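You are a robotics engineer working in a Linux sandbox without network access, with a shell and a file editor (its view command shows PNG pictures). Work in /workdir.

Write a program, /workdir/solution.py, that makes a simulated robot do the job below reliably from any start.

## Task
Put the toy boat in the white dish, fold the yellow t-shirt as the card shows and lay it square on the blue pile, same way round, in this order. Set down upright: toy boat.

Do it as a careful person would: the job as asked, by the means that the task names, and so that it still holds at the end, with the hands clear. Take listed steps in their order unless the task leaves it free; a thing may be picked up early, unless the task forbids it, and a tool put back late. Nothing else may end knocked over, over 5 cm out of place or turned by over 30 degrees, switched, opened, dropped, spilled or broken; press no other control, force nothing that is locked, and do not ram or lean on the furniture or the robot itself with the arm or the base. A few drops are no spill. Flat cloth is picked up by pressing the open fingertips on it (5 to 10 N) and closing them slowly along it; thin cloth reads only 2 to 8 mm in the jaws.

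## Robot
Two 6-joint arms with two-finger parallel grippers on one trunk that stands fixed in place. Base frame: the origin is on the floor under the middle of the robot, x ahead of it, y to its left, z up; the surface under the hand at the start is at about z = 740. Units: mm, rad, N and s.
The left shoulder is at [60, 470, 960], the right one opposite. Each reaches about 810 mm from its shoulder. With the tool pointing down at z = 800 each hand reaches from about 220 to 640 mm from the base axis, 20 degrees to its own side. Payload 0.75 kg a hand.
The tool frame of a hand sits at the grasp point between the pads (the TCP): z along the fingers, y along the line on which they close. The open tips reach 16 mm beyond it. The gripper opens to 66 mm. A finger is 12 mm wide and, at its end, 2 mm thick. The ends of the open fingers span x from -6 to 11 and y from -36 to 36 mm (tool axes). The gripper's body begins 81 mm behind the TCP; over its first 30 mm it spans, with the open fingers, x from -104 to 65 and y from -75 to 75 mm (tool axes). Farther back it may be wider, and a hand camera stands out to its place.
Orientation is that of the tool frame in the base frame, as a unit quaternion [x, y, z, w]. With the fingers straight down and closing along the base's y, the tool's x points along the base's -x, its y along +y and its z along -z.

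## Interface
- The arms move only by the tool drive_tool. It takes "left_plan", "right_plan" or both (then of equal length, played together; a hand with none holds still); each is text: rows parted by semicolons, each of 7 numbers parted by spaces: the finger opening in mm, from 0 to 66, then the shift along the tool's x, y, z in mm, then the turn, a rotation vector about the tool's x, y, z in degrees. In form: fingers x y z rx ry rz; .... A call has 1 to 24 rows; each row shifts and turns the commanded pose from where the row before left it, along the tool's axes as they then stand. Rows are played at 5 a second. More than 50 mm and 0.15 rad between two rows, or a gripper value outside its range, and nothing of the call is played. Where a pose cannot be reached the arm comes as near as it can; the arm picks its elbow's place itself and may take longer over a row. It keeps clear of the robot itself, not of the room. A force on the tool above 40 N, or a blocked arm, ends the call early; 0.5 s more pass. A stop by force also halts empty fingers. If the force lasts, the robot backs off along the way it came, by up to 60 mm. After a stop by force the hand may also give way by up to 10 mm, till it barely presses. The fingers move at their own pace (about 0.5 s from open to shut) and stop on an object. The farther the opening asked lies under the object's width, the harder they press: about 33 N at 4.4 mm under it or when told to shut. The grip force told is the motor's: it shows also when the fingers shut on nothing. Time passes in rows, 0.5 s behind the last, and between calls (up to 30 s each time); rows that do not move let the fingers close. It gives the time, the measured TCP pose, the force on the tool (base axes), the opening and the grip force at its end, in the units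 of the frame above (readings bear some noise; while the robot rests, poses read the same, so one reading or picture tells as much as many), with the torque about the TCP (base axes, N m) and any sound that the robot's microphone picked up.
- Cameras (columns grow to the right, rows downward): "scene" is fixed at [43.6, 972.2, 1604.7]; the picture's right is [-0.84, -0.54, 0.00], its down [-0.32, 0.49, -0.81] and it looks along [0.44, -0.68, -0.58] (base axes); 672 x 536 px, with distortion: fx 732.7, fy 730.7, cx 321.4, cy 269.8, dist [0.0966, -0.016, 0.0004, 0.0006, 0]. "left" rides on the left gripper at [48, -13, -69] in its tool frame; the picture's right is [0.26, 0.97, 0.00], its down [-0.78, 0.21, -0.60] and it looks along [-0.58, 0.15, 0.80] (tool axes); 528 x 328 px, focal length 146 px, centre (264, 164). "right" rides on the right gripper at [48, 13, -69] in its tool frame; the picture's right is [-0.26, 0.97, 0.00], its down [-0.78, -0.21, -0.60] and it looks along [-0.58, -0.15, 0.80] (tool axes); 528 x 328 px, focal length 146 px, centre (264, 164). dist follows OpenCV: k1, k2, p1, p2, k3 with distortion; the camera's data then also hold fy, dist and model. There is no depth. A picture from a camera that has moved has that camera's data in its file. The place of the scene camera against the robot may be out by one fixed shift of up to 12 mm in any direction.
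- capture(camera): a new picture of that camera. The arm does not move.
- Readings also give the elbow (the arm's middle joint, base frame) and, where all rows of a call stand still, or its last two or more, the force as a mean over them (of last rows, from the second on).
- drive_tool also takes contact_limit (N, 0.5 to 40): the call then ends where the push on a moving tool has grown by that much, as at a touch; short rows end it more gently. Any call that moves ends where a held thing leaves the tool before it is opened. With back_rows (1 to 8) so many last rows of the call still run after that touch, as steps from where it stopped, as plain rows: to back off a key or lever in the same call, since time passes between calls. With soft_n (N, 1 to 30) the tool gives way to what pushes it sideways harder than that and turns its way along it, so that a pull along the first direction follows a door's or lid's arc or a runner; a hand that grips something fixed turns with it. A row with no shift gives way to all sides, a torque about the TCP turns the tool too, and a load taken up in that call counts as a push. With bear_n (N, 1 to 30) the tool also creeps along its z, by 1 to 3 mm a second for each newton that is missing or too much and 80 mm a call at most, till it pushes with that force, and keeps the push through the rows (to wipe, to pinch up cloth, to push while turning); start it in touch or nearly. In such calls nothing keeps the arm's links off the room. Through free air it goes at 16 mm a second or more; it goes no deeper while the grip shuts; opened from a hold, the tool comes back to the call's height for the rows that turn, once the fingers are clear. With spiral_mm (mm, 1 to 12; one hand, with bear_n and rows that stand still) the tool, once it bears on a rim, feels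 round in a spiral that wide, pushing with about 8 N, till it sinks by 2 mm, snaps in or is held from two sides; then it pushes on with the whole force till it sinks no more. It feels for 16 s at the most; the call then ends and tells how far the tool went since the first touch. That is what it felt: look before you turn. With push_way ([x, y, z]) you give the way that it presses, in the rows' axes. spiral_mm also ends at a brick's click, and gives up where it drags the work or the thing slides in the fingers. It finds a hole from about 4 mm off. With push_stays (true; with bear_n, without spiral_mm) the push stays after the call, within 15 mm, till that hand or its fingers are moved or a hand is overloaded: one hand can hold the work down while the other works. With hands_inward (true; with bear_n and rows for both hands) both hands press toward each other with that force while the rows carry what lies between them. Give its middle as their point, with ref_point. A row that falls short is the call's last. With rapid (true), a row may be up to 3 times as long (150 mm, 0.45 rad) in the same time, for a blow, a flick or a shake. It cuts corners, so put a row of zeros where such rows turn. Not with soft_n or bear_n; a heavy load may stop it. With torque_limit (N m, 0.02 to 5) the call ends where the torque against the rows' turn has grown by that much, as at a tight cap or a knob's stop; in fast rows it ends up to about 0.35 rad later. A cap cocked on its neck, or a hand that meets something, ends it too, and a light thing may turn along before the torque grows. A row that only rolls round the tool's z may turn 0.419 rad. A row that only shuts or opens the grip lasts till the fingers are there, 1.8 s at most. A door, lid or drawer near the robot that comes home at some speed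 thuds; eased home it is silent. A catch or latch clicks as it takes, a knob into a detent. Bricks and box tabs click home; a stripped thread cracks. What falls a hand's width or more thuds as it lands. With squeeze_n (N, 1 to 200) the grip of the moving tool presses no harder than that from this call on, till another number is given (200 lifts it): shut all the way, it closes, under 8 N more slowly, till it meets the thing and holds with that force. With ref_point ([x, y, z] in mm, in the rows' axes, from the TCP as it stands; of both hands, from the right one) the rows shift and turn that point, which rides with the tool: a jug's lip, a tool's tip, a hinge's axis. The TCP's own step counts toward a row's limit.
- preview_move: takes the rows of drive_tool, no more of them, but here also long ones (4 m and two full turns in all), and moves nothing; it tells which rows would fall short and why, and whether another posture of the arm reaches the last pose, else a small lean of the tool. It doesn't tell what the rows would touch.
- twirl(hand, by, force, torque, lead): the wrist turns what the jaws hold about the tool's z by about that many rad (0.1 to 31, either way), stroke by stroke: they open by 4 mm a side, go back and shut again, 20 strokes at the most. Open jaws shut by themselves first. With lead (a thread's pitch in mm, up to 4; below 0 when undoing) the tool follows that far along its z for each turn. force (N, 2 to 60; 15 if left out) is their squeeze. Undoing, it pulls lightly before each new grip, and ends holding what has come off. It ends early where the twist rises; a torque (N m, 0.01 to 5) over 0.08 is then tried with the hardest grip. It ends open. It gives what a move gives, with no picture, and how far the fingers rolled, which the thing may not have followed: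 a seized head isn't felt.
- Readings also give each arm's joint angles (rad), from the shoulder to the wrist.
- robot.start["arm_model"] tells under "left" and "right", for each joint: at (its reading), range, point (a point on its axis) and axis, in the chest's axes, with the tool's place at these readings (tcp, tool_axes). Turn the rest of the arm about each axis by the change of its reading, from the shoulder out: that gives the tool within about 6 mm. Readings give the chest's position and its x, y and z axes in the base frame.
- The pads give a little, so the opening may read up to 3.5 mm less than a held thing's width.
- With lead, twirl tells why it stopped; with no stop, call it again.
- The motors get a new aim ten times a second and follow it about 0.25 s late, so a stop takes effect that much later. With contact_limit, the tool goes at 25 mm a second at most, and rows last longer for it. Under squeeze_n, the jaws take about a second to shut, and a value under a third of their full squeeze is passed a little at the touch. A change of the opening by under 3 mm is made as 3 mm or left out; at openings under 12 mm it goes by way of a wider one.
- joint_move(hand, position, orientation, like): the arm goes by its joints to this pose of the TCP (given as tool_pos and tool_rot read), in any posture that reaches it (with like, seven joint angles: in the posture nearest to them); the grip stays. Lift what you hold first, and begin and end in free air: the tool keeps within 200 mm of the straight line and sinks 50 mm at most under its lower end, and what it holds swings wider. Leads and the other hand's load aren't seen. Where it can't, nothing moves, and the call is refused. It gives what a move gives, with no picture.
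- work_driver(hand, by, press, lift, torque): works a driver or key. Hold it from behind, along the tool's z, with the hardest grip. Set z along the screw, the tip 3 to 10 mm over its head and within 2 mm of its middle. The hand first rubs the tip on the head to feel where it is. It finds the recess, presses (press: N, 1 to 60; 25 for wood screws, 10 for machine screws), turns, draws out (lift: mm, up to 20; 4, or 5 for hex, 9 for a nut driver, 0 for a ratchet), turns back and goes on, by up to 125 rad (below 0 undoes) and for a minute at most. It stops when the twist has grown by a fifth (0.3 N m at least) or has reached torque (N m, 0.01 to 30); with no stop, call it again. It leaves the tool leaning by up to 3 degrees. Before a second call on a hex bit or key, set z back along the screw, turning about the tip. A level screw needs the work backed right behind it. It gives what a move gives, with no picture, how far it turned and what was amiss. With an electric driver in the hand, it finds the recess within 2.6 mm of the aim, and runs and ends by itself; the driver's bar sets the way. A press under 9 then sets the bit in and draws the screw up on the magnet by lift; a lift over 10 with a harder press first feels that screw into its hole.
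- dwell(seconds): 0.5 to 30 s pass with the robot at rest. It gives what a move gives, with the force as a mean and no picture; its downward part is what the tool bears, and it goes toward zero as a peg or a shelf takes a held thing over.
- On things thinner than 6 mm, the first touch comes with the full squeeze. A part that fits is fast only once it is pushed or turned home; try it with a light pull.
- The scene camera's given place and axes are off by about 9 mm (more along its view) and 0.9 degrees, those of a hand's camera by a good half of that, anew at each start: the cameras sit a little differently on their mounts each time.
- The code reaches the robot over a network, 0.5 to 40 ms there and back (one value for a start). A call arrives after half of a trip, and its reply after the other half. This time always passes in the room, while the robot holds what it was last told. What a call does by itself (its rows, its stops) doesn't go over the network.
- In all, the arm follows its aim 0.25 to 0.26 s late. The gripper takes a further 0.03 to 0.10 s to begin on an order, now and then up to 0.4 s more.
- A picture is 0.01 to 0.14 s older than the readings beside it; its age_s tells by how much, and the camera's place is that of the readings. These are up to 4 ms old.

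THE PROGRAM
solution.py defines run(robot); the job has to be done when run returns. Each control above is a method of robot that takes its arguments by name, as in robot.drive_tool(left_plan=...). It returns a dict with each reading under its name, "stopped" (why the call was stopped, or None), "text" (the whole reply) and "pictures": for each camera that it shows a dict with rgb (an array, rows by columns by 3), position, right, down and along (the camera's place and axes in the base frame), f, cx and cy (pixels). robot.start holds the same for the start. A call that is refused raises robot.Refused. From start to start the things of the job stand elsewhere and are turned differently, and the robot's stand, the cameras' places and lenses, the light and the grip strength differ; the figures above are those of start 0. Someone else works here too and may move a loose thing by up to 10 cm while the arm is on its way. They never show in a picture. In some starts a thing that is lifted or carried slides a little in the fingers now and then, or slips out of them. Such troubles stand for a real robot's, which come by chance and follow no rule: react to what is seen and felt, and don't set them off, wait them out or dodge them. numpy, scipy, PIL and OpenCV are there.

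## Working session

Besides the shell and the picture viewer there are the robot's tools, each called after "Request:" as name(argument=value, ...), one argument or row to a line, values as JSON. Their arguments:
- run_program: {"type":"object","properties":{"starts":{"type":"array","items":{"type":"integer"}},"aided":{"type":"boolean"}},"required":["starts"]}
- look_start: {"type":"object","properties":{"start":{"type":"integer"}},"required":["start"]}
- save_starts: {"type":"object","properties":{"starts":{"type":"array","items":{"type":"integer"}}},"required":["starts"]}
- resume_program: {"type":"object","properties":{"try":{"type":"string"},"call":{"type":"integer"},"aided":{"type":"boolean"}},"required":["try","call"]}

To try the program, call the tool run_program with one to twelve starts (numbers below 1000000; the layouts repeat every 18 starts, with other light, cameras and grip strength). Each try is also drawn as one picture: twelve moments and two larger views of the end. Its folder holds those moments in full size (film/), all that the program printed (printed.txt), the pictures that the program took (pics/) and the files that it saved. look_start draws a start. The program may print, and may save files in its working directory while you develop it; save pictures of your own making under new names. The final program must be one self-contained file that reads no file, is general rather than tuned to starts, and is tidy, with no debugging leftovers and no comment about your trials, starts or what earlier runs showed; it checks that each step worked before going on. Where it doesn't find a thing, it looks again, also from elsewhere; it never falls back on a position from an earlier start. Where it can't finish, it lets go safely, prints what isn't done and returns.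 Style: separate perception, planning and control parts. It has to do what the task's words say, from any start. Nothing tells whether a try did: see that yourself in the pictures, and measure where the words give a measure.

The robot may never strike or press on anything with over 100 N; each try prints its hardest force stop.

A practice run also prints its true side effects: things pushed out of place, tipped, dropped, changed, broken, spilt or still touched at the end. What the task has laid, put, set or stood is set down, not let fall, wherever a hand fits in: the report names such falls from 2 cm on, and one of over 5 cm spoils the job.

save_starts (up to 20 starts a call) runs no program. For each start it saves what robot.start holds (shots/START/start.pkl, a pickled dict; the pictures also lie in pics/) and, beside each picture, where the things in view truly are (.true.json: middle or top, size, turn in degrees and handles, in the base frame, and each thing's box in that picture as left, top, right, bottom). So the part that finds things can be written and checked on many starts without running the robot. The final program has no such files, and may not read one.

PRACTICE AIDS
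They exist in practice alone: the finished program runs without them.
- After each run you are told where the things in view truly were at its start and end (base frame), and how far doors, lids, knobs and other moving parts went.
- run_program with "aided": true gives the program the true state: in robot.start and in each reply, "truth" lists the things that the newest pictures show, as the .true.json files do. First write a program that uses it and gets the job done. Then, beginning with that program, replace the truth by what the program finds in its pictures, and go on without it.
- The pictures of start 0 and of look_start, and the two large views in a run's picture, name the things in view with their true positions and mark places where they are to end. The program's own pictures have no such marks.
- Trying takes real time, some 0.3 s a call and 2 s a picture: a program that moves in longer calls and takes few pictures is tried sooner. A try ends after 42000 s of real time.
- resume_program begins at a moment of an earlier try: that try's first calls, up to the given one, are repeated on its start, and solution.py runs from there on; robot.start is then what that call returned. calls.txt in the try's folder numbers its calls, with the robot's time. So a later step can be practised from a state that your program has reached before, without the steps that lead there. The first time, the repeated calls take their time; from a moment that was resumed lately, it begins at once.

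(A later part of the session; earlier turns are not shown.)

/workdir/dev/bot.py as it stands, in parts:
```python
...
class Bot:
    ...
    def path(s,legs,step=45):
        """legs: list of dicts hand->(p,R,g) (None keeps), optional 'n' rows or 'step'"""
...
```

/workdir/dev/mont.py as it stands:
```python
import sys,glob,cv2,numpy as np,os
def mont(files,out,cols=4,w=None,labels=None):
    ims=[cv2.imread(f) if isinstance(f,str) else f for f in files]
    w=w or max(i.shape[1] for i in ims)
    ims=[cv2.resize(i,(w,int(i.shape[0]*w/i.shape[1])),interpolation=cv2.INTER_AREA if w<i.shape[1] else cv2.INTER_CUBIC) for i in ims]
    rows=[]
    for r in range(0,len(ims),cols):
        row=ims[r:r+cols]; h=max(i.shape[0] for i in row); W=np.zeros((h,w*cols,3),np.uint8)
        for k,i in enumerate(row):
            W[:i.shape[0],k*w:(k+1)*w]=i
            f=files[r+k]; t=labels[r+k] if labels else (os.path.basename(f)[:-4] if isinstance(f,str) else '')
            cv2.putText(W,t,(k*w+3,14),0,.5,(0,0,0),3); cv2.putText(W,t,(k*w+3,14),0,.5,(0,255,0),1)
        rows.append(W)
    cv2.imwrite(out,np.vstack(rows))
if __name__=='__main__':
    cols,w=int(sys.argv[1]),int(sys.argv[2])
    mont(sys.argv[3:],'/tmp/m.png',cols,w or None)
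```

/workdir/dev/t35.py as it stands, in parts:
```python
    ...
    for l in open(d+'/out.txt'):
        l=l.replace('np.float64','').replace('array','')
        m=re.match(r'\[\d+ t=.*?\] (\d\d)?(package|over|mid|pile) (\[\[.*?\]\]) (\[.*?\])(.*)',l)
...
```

View /tmp/m.png

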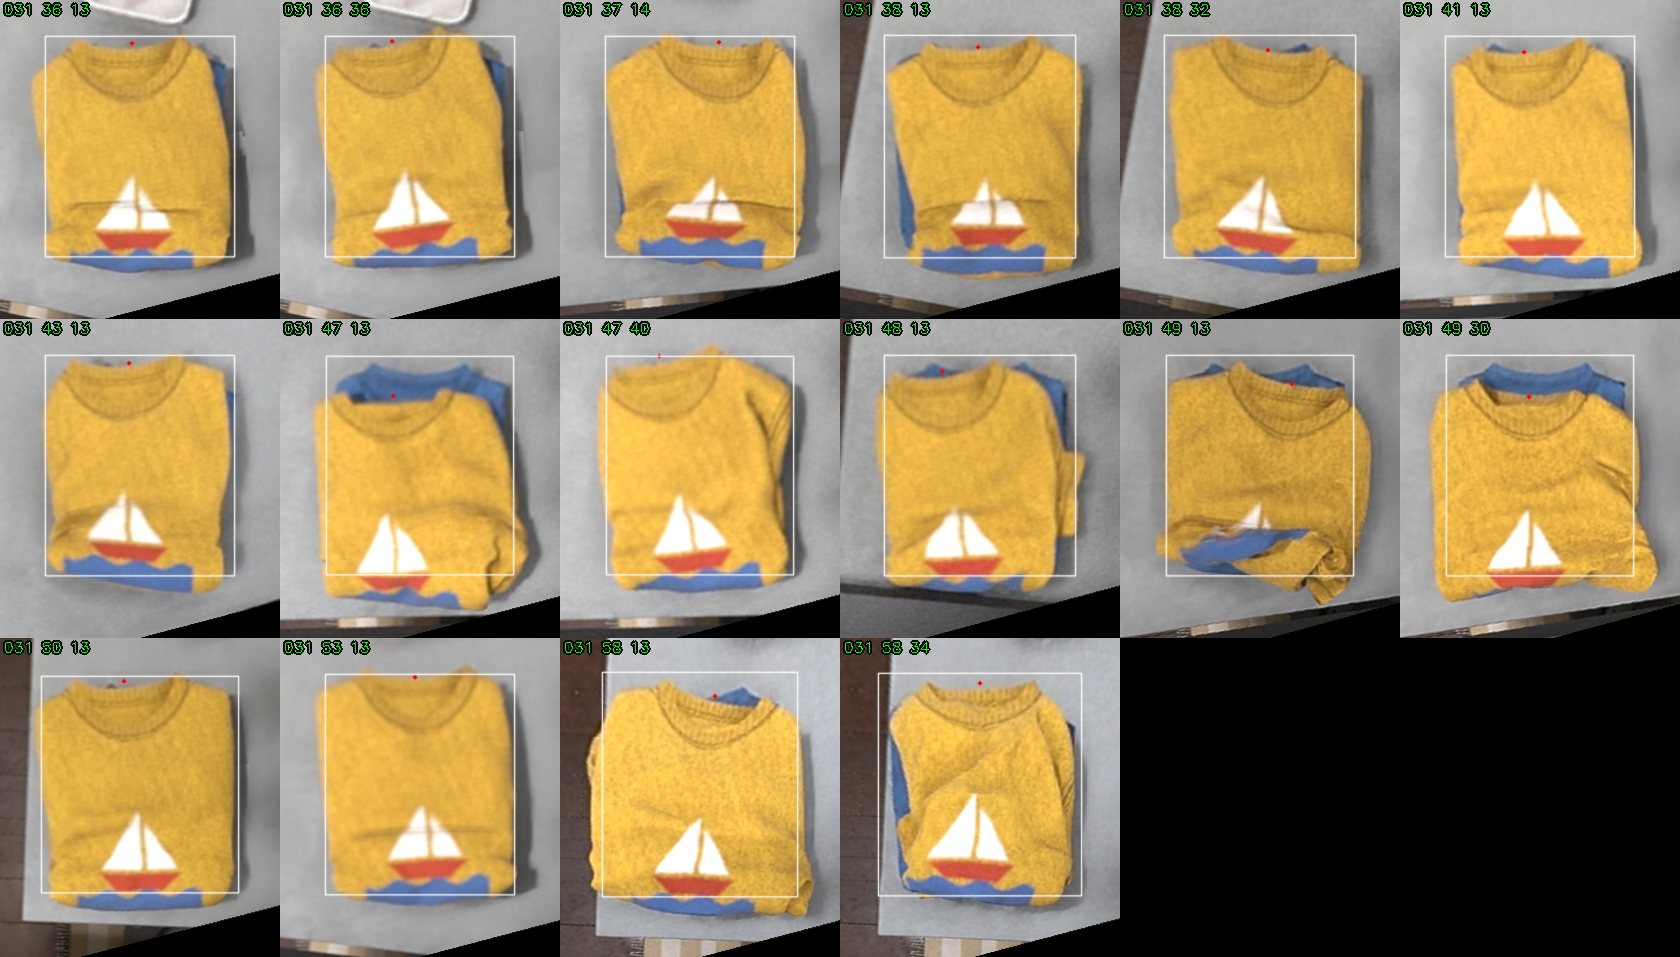

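```bash
cd /workdir/dev; cat mm.py; python3 - <<'EOF'
from mont import mont
import glob,cv2,os
ims=[];ns=[]
for s in (37,41,48,36):
    fs=[f for f in sorted(glob.glob(f'../runs/031_start{s}/m_[0-9]*.png')) if int(os.path.basename(f)[2:4])>=14 and 'pile' not in f and 'fold' not in f and 'pack' not in f][:7]
    for f in fs: ims.append(cv2.imread(f)[:,130:]); ns.append(f'{s} '+os.path.basename(f)[2:-4])
mont(ims,'/tmp/m.png',7,280,ns)
EOF
```

```text
import sys,cv2,glob,os
sys.path.insert(0,'/workdir/dev')
from mont import mont
cols,w,x0=int(sys.argv[1]),int(sys.argv[2]),int(sys.argv[3]); fs=[];ims=[]
for a in sys.argv[4:]:
    for f in sorted(glob.glob('/workdir/runs/'+a),key=lambda f:(os.path.dirname(f),os.path.getmtime(f))):
        im=cv2.imread(f); n=os.path.basename(f)
        im=im[:,x0:] if n.startswith('m_') else im[100:480,250:672] if n.startswith('v_') else im
        ims.append(im); fs.append(f.split('runs/')[1].replace('start','s').replace('.png',''))
mont(ims,'/tmp/m.png',cols,w,fs)
```

View /tmp/m.png

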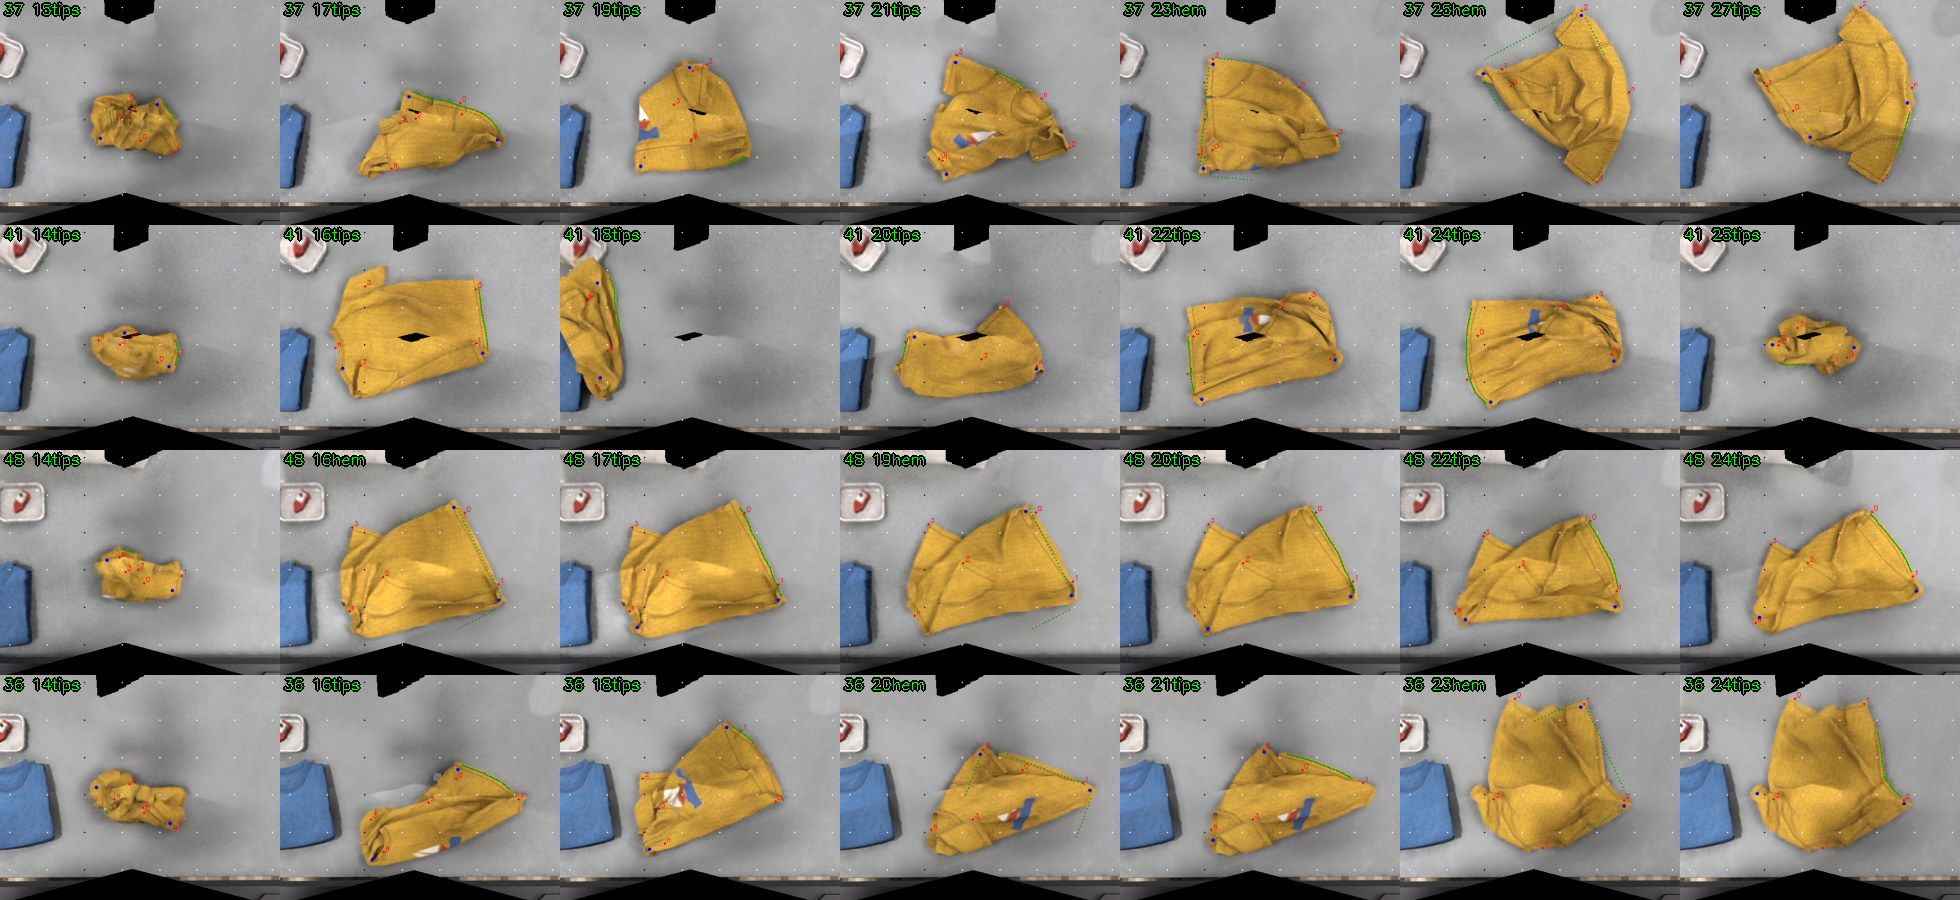

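```bash
cd /workdir/dev; python3 - <<'EOF'
from mont import mont
import glob,cv2,os
ims=[];ns=[]
for s,a in ((38,14),(49,14),(47,14),(58,14),(41,27),(36,26)):
    fs=[f for f in sorted(glob.glob(f'../runs/031_start{s}/m_[0-9]*.png')) if int(os.path.basename(f)[2:4])>=a and 'pile' not in f and 'fold' not in f and 'pack' not in f and 'flat' not in f]
    for f in fs: ims.append(cv2.imread(f)[:,130:]); ns.append(f'{s} '+os.path.basename(f)[2:-4])
mont(ims,'/tmp/m.png',7,280,ns)
EOF
grep -B7 -A1 "^TEXT" ../runs/031_start{37,41,48}/out.txt | cut -d/ -f3- | sed 's/array//g; s/np.float64//g; s/[()]//g; s/  */ /g' | grep -v "whole\|hem fit\|tips\|Looking"| cut -c10-190
```

```text
37/out.txt- shut 1.5 'left', 4.8, 6.5, [ 355.8, -113.1, 740. ], [ 5.3, -4.5, 8.8], -107, 31 'right', 5.1, 5.7, [ 445.5, -380.1, 740. ], [-2.6, -0.8, 2.4], -5, 0 
37/out.txt- stretch 306 304
37/out.txt- stretch 336 330
37/out.txt- stretch 366 361
37/out.txt- stretch 396 385
37/out.txt- stretch 426 404
37/out.txt-[442 t=544.6 r=5889] STOPPED stopped in row 1 left hand: the held thing left the tool; the commanded pose is now the measured one
37/out.txt:TEXT 0]] / stopped in row 1 left hand: the held thing left the tool; the commanded pose is now the measured one

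41/out.txt- shut 1.5 'left', 4.0, 7.5, [251.1, -11.9, 740. ], [ 1.6, -4.7, 4. ], -128, 21 'right', 6.5, 3.5, [ 356.9, -344.3, 740. ], [-2.3, -0. , 3.3], -43, 0 
41/out.txt- stretch 373 364
41/out.txt- stretch 403 381
41/out.txt- stretch 433 394
41/out.txt-[403 t=487.9 r=5043] STOPPED stopped in row 1 left hand: the held thing left the tool; the commanded pose is now the measured one
41/out.txt:TEXT 0]] / stopped in row 1 left hand: the held thing left the tool; the commanded pose is now the measured one

41/out.txt- shut 1.6 'left', 6.1, 4.9, [254. , 8.3, 740. ], [ 1.1, -1.1, 6.4], -127, 21 'right', 2.9, 5.0, [ 518.3, -181. , 740. ], [3.4, 2.9, 2.7], 101, 0 
41/out.txt- stretch 355 345
41/out.txt- stretch 385 373
41/out.txt- stretch 415 397
41/out.txt- stretch 445 426
41/out.txt- stretch 475 442
41/out.txt-[489 t=594.2 r=6614] STOPPED stopped in row 1 right hand: the held thing left the tool; the commanded pose is now the measured one
41/out.txt:TEXT 0]] / stopped in row 1 right hand: the held thing left the tool; the commanded pose is now the measured one

48/out.txt- shut 2.0 'left', 4.1, 7.2, [ 430.6, -134.6, 740. ], [ 0.4, -8. , 6.9], -57, 41 'right', 2.5, 19.9, [ 327.5, -415.9, 740. ], [-4. , -1.3, 2. ], -28, 0 
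48/out.txt- stretch 325 321
48/out.txt- stretch 355 349
48/out.txt- stretch 385 372
48/out.txt- stretch 415 391
48/out.txt- stretch 445 406
48/out.txt-[449 t=538.2 r=5401] STOPPED stopped in row 1 left hand: the held thing left the tool; the commanded pose is now the measured one
48/out.txt:TEXT 0]] / stopped in row 1 left hand: the held thing left the tool; the commanded pose is now the measured one

48/out.txt- shut 1.5 'left', 2.0, 19.5, [ 297. , -159.4, 740. ], [ 8. , -3.7, 8.9], -83, 28 'right', 2.5, 7.2, [ 453.2, -328.7, 740. ], [ 1. , -0.6, 1.4], 17, 0 
48/out.txt- stretch 302 296
48/out.txt- stretch 332 317
48/out.txt- stretch 362 334
48/out.txt-[492 t=594.1 r=6047] STOPPED stopped in row 1 right hand: the held thing left the tool; the commanded pose is now the measured one
48/out.txt:TEXT 0]] / stopped in row 1 right hand: the held thing left the tool; the commanded pose is now the measured one
```

View /tmp/m.png

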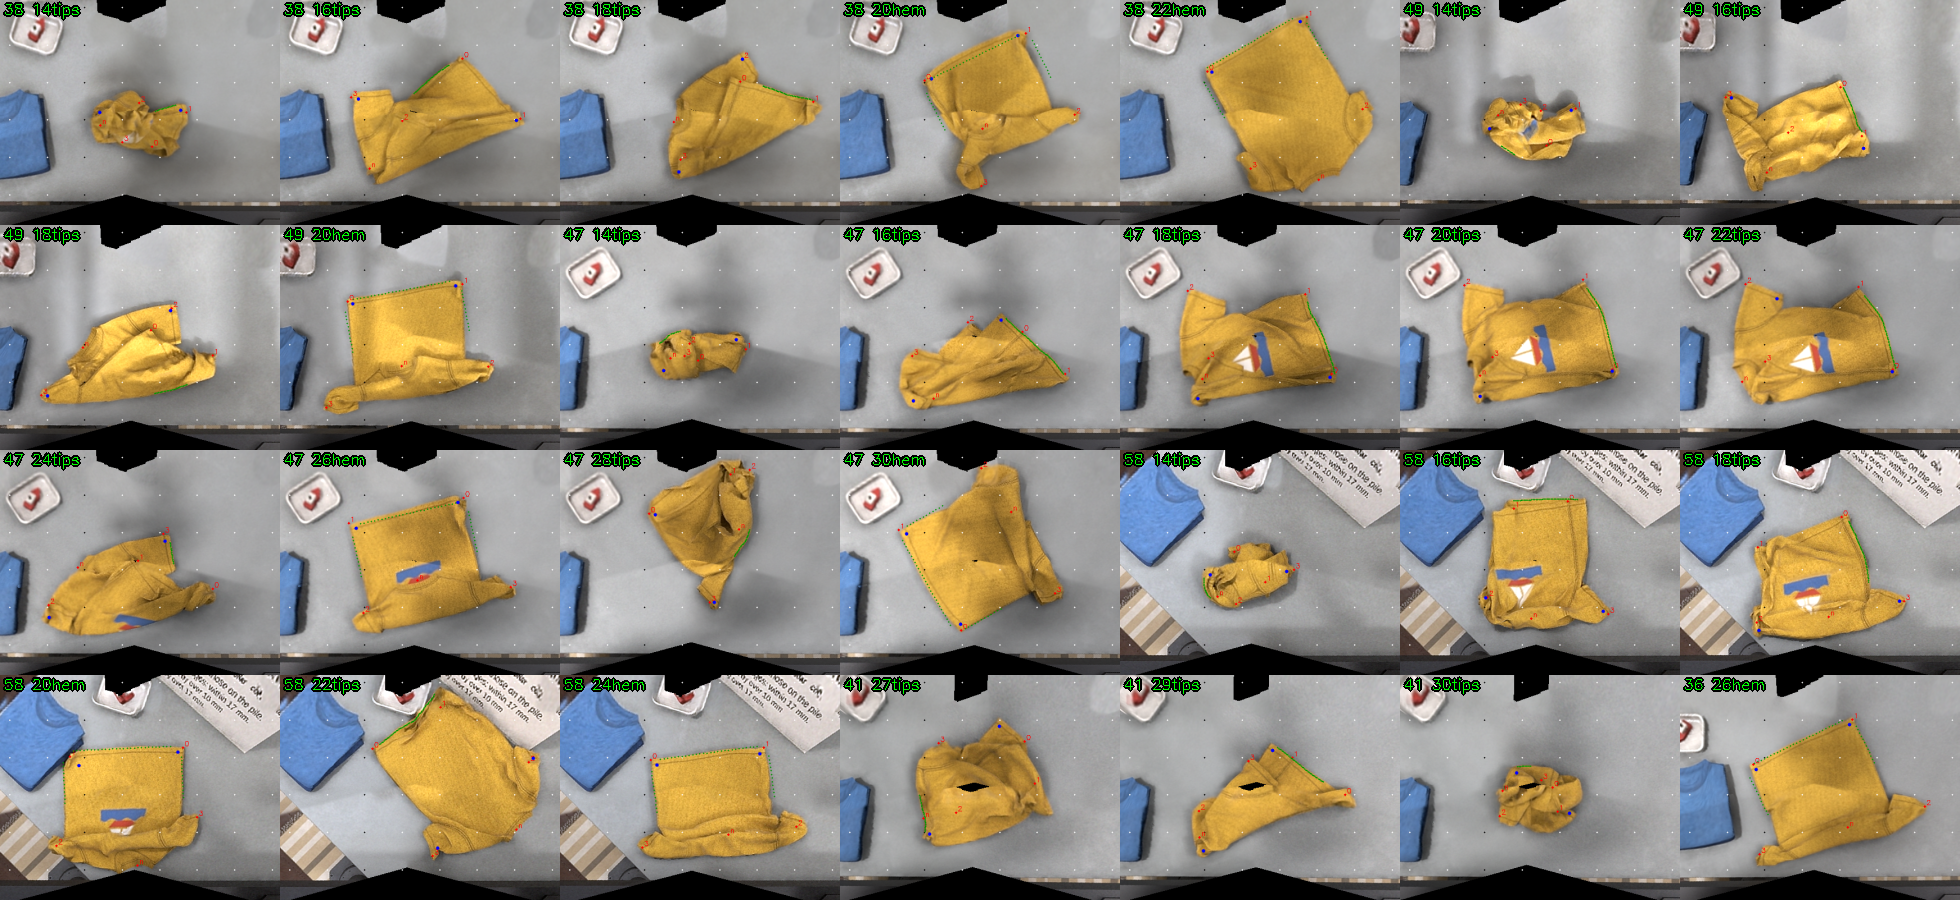

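```bash
cd /workdir/dev && wc -l src/*.py && cat src/p00_head.py src/p10_kin.py src/p20_control.py
```

```text
    34 src/p00_head.py
   226 src/p10_kin.py
   155 src/p20_control.py
   118 src/p30_calib.py
   119 src/p40_see.py
   195 src/p45_find.py
   207 src/p47_shirt.py
   228 src/p50_plan.py
   248 src/p55_clothplan.py
   212 src/p60_job.py
   156 src/p70_cloth.py
   133 src/p75_spread.py
   121 src/p80_fold.py
   175 src/p85_stack.py
  2327 total
"""Put the toy boat in the dish, then fold the yellow t-shirt and lay it on the blue pile.

Parts: geometry and kinematics, control, perception, planning, and the job's steps.
Lengths are in mm, angles in rad, positions in the robot's base frame.
"""
import itertools
from collections import namedtuple

import cv2
import numpy as np
from scipy import ndimage
from scipy.optimize import least_squares
from scipy.spatial import cKDTree
from scipy.spatial.transform import Rotation

class DBG: pass  #DBG
HANDS = ("left", "right")
TABLE_Z = 740.0
PILE_TOP = TABLE_Z + 42
UP = np.array([0.0, 0.0, 1.0])


class Trouble(Exception):
    """A step of the job could not be done."""


class Mishap(Trouble):
    """Something did not go as a step expected; things have to be looked at afresh."""


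class OutOfReach(Mishap):
    """A planned move leads where an arm cannot go."""


# ======================================================================================
# Geometry and kinematics
# ======================================================================================

SHOULDER = {"left": np.array([60.0, 470.0, 960.0]), "right": np.array([60.0, -470.0, 960.0])}
MIRROR = {"left": -1.0, "right": 1.0}
UPPER_ARM = np.array([60.0, 0.0, 300.0])
UPPER_ARM_LOWEST = 1.385
FOREARM = 300.0
WRIST_TO_TCP, WRIST_SPAN = 199.7, 590.0
TCP_TO_TIP, TIP_TO_BODY = 16.0, 97.0
TRUNK_FACE, TRUNK_TOP = 170.0, 865.0
JOINT_LOW = np.array([-3.05, -1.81, 0.2, -3.05, -1.83, -3.05])
JOINT_HIGH = np.array([3.05, 1.22, 3.10, 3.05, 2.19, 3.05])

Pose = namedtuple("Pose", "p R")


def other(hand):
    return "left" if hand == "right" else "right"


def norm(v):
    return np.linalg.norm(v, axis=-1)


def unit(v):
    v = np.asarray(v, float)
    return v / np.maximum(norm(v), 1e-9)[..., None]


def wrap(angle):
    return (angle + np.pi) % (2 * np.pi) - np.pi


def heading(v):
    return np.arctan2(v[1], v[0])


def direction(angle):
    return np.array([np.cos(angle), np.sin(angle)])


def left_of(v):
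    return np.array([-v[1], v[0]])


def at_height(xy, z):
    xy = np.asarray(xy, float)[..., :2]
    return np.concatenate([xy, np.full(xy.shape[:-1] + (1,), z)], axis=-1)


def rot_y(angle):
    c, s = np.cos(angle), np.sin(angle)
    return np.array([[c, 0, s], [0, 1, 0], [-s, 0, c]])


def rot_z(angle):
    c, s = np.cos(angle), np.sin(angle)
    return np.array([[c, -s, 0], [s, c, 0], [0, 0, 1]])


def turned(points, angle):
    return np.asarray(points, float) @ rot_z(angle)[:2, :2].T


def from_rotvec(vector):
    return Rotation.from_rotvec(vector).as_matrix()


def to_rotvec(matrix):
    return Rotation.from_matrix(matrix).as_rotvec()


def moved(pose, shift):
    return Pose(pose.p + shift, pose.R)


def blend(a, b, t):
    return Pose(a.p + (b.p - a.p) * t, a.R @ from_rotvec(to_rotvec(a.R.T @ b.R) * t))


def tool_axes(yaw, lean=0.0, toward=None):
    """Fingers down and closing across `yaw`, then leaned to point toward an azimuth."""
    toward = yaw if toward is None else toward
    axis = np.array([np.sin(toward), -np.cos(toward), 0.0])
    return from_rotvec(axis * lean) @ rot_z(yaw) @ np.diag([-1.0, 1.0, -1.0])


def tip_pose(tip, axes):
    """The tool pose that has the middle between the fingertips at `tip`."""
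    return Pose(np.asarray(tip, float) - axes[:, 2] * TCP_TO_TIP, axes)


def tip_of(pose):
    return pose.p + pose.R[:, 2] * TCP_TO_TIP


def forward(hand, q):
    sign = MIRROR[hand]
    upper = rot_z(sign * q[0]) @ rot_y(q[1])
    fore = upper @ rot_y(q[2])
    axes = fore @ rot_z(sign * q[3]) @ rot_y(q[4]) @ rot_z(sign * q[5])
    wrist = SHOULDER[hand] + upper @ UPPER_ARM + fore[:, 2] * FOREARM
    return Pose(wrist + axes[:, 2] * WRIST_TO_TCP, axes)


def inverse(hand, pose):
    """Joint angles with the elbow up and the wrist bent down; None when out of reach."""
    sign, upper = MIRROR[hand], norm(UPPER_ARM)
    crank = np.arctan2(UPPER_ARM[0], UPPER_ARM[2])
    wrist = pose.p - pose.R[:, 2] * WRIST_TO_TCP - SHOULDER[hand]
    span = norm(wrist)
    if not 60 < span < upper + FOREARM:
        return None
    swing = heading(wrist)
    rise = np.arccos((upper ** 2 + span ** 2 - FOREARM ** 2) / (2 * upper * span))
    shoulder = np.arctan2(norm(wrist[:2]), wrist[2]) - rise - crank
    elbow = np.arccos((span ** 2 - upper ** 2 - FOREARM ** 2) / (2 * upper * FOREARM)) + crank
    rest = (rot_z(swing) @ rot_y(shoulder + elbow)).T @ pose.R
    return np.array([sign * swing, shoulder, elbow, sign * np.arctan2(rest[1, 2], rest[0, 2]),
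                     np.arccos(np.clip(rest[2, 2], -1, 1)), sign * np.arctan2(rest[2, 1], -rest[2, 0])])


def within_span(hand, pose):
    """Whether shoulder and elbow bring the wrist to this pose with a margin."""
    wrist = pose.p - pose.R[:, 2] * WRIST_TO_TCP - SHOULDER[hand]
    lowest_elbow = np.array([np.sin(UPPER_ARM_LOWEST), np.cos(UPPER_ARM_LOWEST)]) * norm(UPPER_ARM)
    in_plane = np.array([norm(wrist[:2]), wrist[2]])
    return 60 < norm(wrist) < WRIST_SPAN and (in_plane[1] > lowest_elbow[1] or norm(in_plane - lowest_elbow) < FOREARM)


def clear_of_trunk(pose):
    """Whether the gripper stays off the robot's trunk, a low slab behind the table's edge."""
    tip = tip_of(pose)
    body = tip - pose.R[:, 2] * TIP_TO_BODY
    return tip[2] > TRUNK_TOP or (tip[0] > 205 and body[0] > 268 - 0.3 * (tip[2] - TABLE_Z))


def reachable(hand, pose):
    """Whether the arm takes this pose inside its limits and away from singular postures."""
    if not (within_span(hand, pose) and clear_of_trunk(pose)):
        return False
    q = inverse(hand, pose)
    return bool(np.all(q > JOINT_LOW + 0.1) and np.all(q < JOINT_HIGH - 0.02)
                and 0.2 < q[4] < 2.07 and abs(q[3]) < 1.9 and abs(q[5]) < 2.9)


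def points_in(boxes):
    return np.array([point for box in boxes for point in itertools.product(*np.linspace(*box, 4).T)])


# Corners of boxes in the tool's axes: round the gripper's body, its fingers, their tips, its camera and the wrist.
GRIPPER_BOXES = np.array([[[-104, -75, -135], [65, 75, -81]], [[-15, -50, -81], [15, 50, -20]],
                          [[-8, -30, -20], [11, 30, 16]], [[28, -34, -95], [62, 34, -60]],
                          [[-50, -50, -250], [50, 50, -135]]], float)
GRIPPER_POINTS = points_in(GRIPPER_BOXES)
# More closely, the body is a cross of the fingers' rail and a bracket.
BODY_POINTS = points_in([[[-40, -75, -135], [40, 75, -81]], [[-104, -34, -135], [65, 34, -81]], *GRIPPER_BOXES[3:]])


def body_points(pose):
    """Points all over the gripper behind its fingers."""
    return pose.p + BODY_POINTS @ pose.R.T


def hand_gap(a, b):
    """About how much room is left between two grippers at these poses."""
    def gap(one, two):
        points = (one.p + GRIPPER_POINTS @ one.R.T - two.p) @ two.R
        beyond = np.maximum(GRIPPER_BOXES[:, 0] - points[:, None], points[:, None] - GRIPPER_BOXES[:, 1])
        return (norm(np.maximum(beyond, 0)) + np.minimum(beyond.max(axis=-1), 0)).min()

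    return 200.0 if norm(a.p - b.p) > 520 else min(gap(a, b), gap(b, a))


def azimuth(hand, point):
    return heading(np.asarray(point)[:2] - SHOULDER[hand][:2])


def nearest_hand(point):
    return min(HANDS, key=lambda hand: norm(point[:2] - SHOULDER[hand][:2]))


def leaned(pose, angle, toward):
    """The pose turned about its fingertips, so that it points more toward an azimuth."""
    return tip_pose(tip_of(pose), from_rotvec(np.array([np.sin(toward), -np.cos(toward), 0.0]) * angle) @ pose.R)


def yaw_of(axes):
    """The tool's yaw, once its lean is taken out."""
    upright = from_rotvec(unit(np.cross(axes[:, 2], -UP)) * np.arccos(np.clip(-axes[2, 2], -1, 1))) @ axes
    return heading(-upright[:, 0])


def made_reachable(hand, pose):
    """The pose with as little lean added or taken away as lets the arm reach it; None if none does."""
    if reachable(hand, pose):
        return pose
    tip = tip_of(pose)
    for share in (0.0, 0.5, 1.0):
        start = tip_pose(tip, blend(pose, Pose(tip, tool_axes(yaw_of(pose.R))), share).R)
        straight_wrist = within_span(hand, start) and inverse(hand, start)[4] < 1.2
        for sign, angle in itertools.product((-1, 1) if straight_wrist else (1, -1), np.arange(0.0, 1.7, 0.02)):
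            trial = leaned(start, sign * angle, azimuth(hand, tip))
            for _ in range(20):
                trial = trial if clear_of_trunk(trial) else leaned(trial, 0.04, np.pi)
            if reachable(hand, trial):
                return trial
    return None


def kept_apart(poses, movable, gap):
    """Both hands' poses, the movable ones turned about their fingertips until the gap is kept; or None."""
    poses = dict(poses)
    turns = [from_rotvec(0.05 * unit(axis)) for axis in itertools.product((-1, 0, 1), (-1, 0, 1), (0,)) if any(axis)]
    for _ in range(25):
        if hand_gap(*poses.values()) >= gap:
            return poses
        for hand in movable:
            trials = [tip_pose(tip_of(poses[hand]), turn @ poses[hand].R) for turn in turns + [rot_z(0.1), rot_z(-0.1)]]
            trials = [trial for trial in trials if reachable(hand, trial) and body_points(trial)[:, 2].min() > TABLE_Z + 8]
            poses[hand] = max(trials, key=lambda trial: hand_gap(trial, poses[other(hand)]), default=poses[hand])
    return None


# ======================================================================================
# Control
# ======================================================================================

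OPEN, SHUT = 66.0, 0.0
ROWS_PER_CALL = 24
ROW_SHIFT, ROW_TURN = 46.0, 0.135
HAND_GAP = 14.0

Leg = namedtuple("Leg", "poses grips step rows", defaults=({}, {}, 44.0, 1))


class Arms:
    """Moves both hands to true poses.

    The robot takes steps relative to its last command, so that command is tracked here.
    `offset` holds the calibrated errors of the joint readings, `push` what is added to
    the commanded joints to overcome their friction. After a stop a hand is `adrift`: its
    command is known only roughly until it is anchored again.
    """

    def __init__(self, robot):
        self.robot = robot
        self.offset = {hand: np.zeros(6) for hand in HANDS}
        self.push = {hand: np.zeros(6) for hand in HANDS}
        self.grip = {hand: OPEN for hand in HANDS}
        self.read, self.opening, self.force = {}, {}, {}
        self.adrift = set(HANDS)
        self._note(robot.start)
        self.command = dict(self.read)
        self.goal = dict(self.read)

    def _note(self, reply):
        self.time = reply["time_s"]
        for hand in HANDS:
            axes = Rotation.from_quat(reply[hand + "_tool_rot"]).as_matrix()
            self.read[hand] = Pose(np.array(reply[hand + "_tool_pos"], float), axes)
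            self.opening[hand] = reply[hand + "_opening"]
            self.force[hand] = np.array(reply[hand + "_wrist_force"], float)

    def _shifted(self, hand, pose, change):
        q = inverse(hand, pose)
        return pose if q is None else forward(hand, q + change)

    def pose(self, hand):
        """Where the tool truly is."""
        return self._shifted(hand, self.read[hand], self.offset[hand])

    def tip(self, hand):
        return tip_of(self.pose(hand))

    def set_offsets(self, offset):
        self.offset = offset
        self.goal = {hand: self._shifted(hand, self.command[hand], offset[hand] - self.push[hand])
                     for hand in HANDS}

    def _row(self, hand, pose, grip):
        last = self.command[hand]
        aim = self._shifted(hand, pose, self.push[hand] - self.offset[hand])
        shift = np.round(last.R.T @ (aim.p - last.p), 2)
        turn = np.round(np.degrees(to_rotvec(last.R.T @ aim.R)), 3)
        self.command[hand] = Pose(last.p + last.R @ shift, last.R @ from_rotvec(np.radians(turn)))
        return "%.1f %.2f %.2f %.2f %.3f %.3f %.3f" % (grip, *shift, *turn)

    @staticmethod
    def _count_rows(starts, ends, step, turn):
        return int(np.ceil(max([max(norm(ends[h].p - starts[h].p) / step,
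                                    norm(to_rotvec(starts[h].R.T @ ends[h].R)) / turn) for h in ends] + [1])))

    def _feasible(self, poses, others):
        """The poses, leaned as far as the arms' reach and the other hand demand."""
        fixed = {hand: made_reachable(hand, pose) for hand, pose in poses.items()}
        if any(pose is None for pose in fixed.values()):
            print('UNREACHABLE', {h: (tip_of(p), p.R[:, 2]) for h, p in poses.items() if fixed[h] is None})  #DBG
            raise OutOfReach("a move would leave the arms' reach")
        fixed = kept_apart({**others, **fixed}, poses, min(hand_gap(*others.values()), HAND_GAP))
        if fixed is None:
            print('HANDS MEET', {h: tip_of(p) for h, p in poses.items()})  #DBG
            raise OutOfReach("a move would make the hands meet")
        return {hand: fixed[hand] for hand in poses}

    def _interpolate(self, legs, rapid):
        """One (poses, grips) pair for each row; every pose is one that the arm can reach."""
        rows, poses, grips = [], dict(self.goal), dict(self.grip)
        most_shift, most_turn = np.array([ROW_SHIFT, ROW_TURN]) * (3 if rapid else 1)
        for leg in legs:
            starts, ends, grips = dict(poses), self._feasible(leg.poses, poses), {**grips, **leg.grips}
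            count = max(leg.rows, self._count_rows(starts, ends, leg.step, 0.9 * most_turn))
            for t in np.arange(1, count + 1) / count:
                stop = self._feasible({hand: blend(starts[hand], ends[hand], t) for hand in ends}, poses)
                pieces = self._count_rows(poses, stop, most_shift, most_turn)
                rows += [({**poses, **{hand: blend(poses[hand], stop[hand], part) for hand in stop}}, grips)
                         for part in np.arange(1, pieces + 1) / pieces]
                poses = rows[-1][0]
        return rows

    def move(self, *legs, **options):
        """Plays the legs one after the other; False if the robot stopped or fell short on the way."""
        hands = [h for h in HANDS if any(h in leg.poses or h in leg.grips for leg in legs)]
        if any(leg.step > ROW_SHIFT for leg in legs):
            options["rapid"] = True
        rows = self._interpolate(legs, "rapid" in options)
        for first in range(0, len(rows), ROWS_PER_CALL):
            part = rows[first:first + ROWS_PER_CALL]
            plans = {hand + "_plan": ";".join(self._row(hand, poses[hand], grips[hand]) for poses, grips in part)
                     for hand in hands}
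            reply = self.robot.drive_tool(**plans, **options)
            self._note(reply)
            self.goal, self.grip = part[-1]
            if reply["stopped"] or "out of reach" in reply["text"]:
                print('TEXT', reply["text"][reply["text"].find('chest axes') + 60:][:400].replace('\n', ' / '))  #DBG
                for hand in hands:
                    self._restart_from_reading(hand)
                return False
        return True

    def _restart_from_reading(self, hand):
        self.adrift.add(hand)
        self.command[hand] = self.read[hand]
        self.goal[hand] = self.pose(hand)
        self.push[hand] = np.zeros(6)

    def book_creep(self, hand):
        """Takes the level way that a pressing move has crept into the tracked command."""
        crept = at_height(self.tip(hand) - tip_of(self.goal[hand]), 0)
        self.goal[hand], self.command[hand] = moved(self.goal[hand], crept), moved(self.command[hand], crept)
        self.adrift.add(hand)

    def go(self, poses, step=44.0):
        """A straight move that ends at rest."""
        return self.move(Leg(poses, step=step), Leg())

    def anchor(self, hand, pose):
        """A move in free air to an absolute pose, which makes the tracked command exact."""
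        aim = self._shifted(hand, pose, -self.offset[hand])
        self._note(self.robot.joint_move(hand=hand, position=aim.p.tolist(),
                                         orientation=Rotation.from_matrix(aim.R).as_quat().tolist()))
        self.command[hand], self.goal[hand], self.push[hand] = aim, pose, np.zeros(6)
        self.adrift.discard(hand)

    def settle(self, hands, tolerance=2.0, tries=3):
        """Works off what friction leaves between the goal and the true fingertips."""
        for _ in range(tries):
            off = [h for h in hands if norm(self.tip(h) - tip_of(self.goal[h])) > tolerance]
            if not off:
                return
            for hand in off:
                error = inverse(hand, self.goal[hand]) - inverse(hand, self.pose(hand))
                self.push[hand] = np.clip(self.push[hand] + error, -0.035, 0.035)
            self.move(Leg({hand: self.goal[hand] for hand in off}))

    def capture(self, hand):
        return Shot(hand, self.robot.capture(camera=hand)["pictures"][hand], self.read[hand], self.opening[hand])
```

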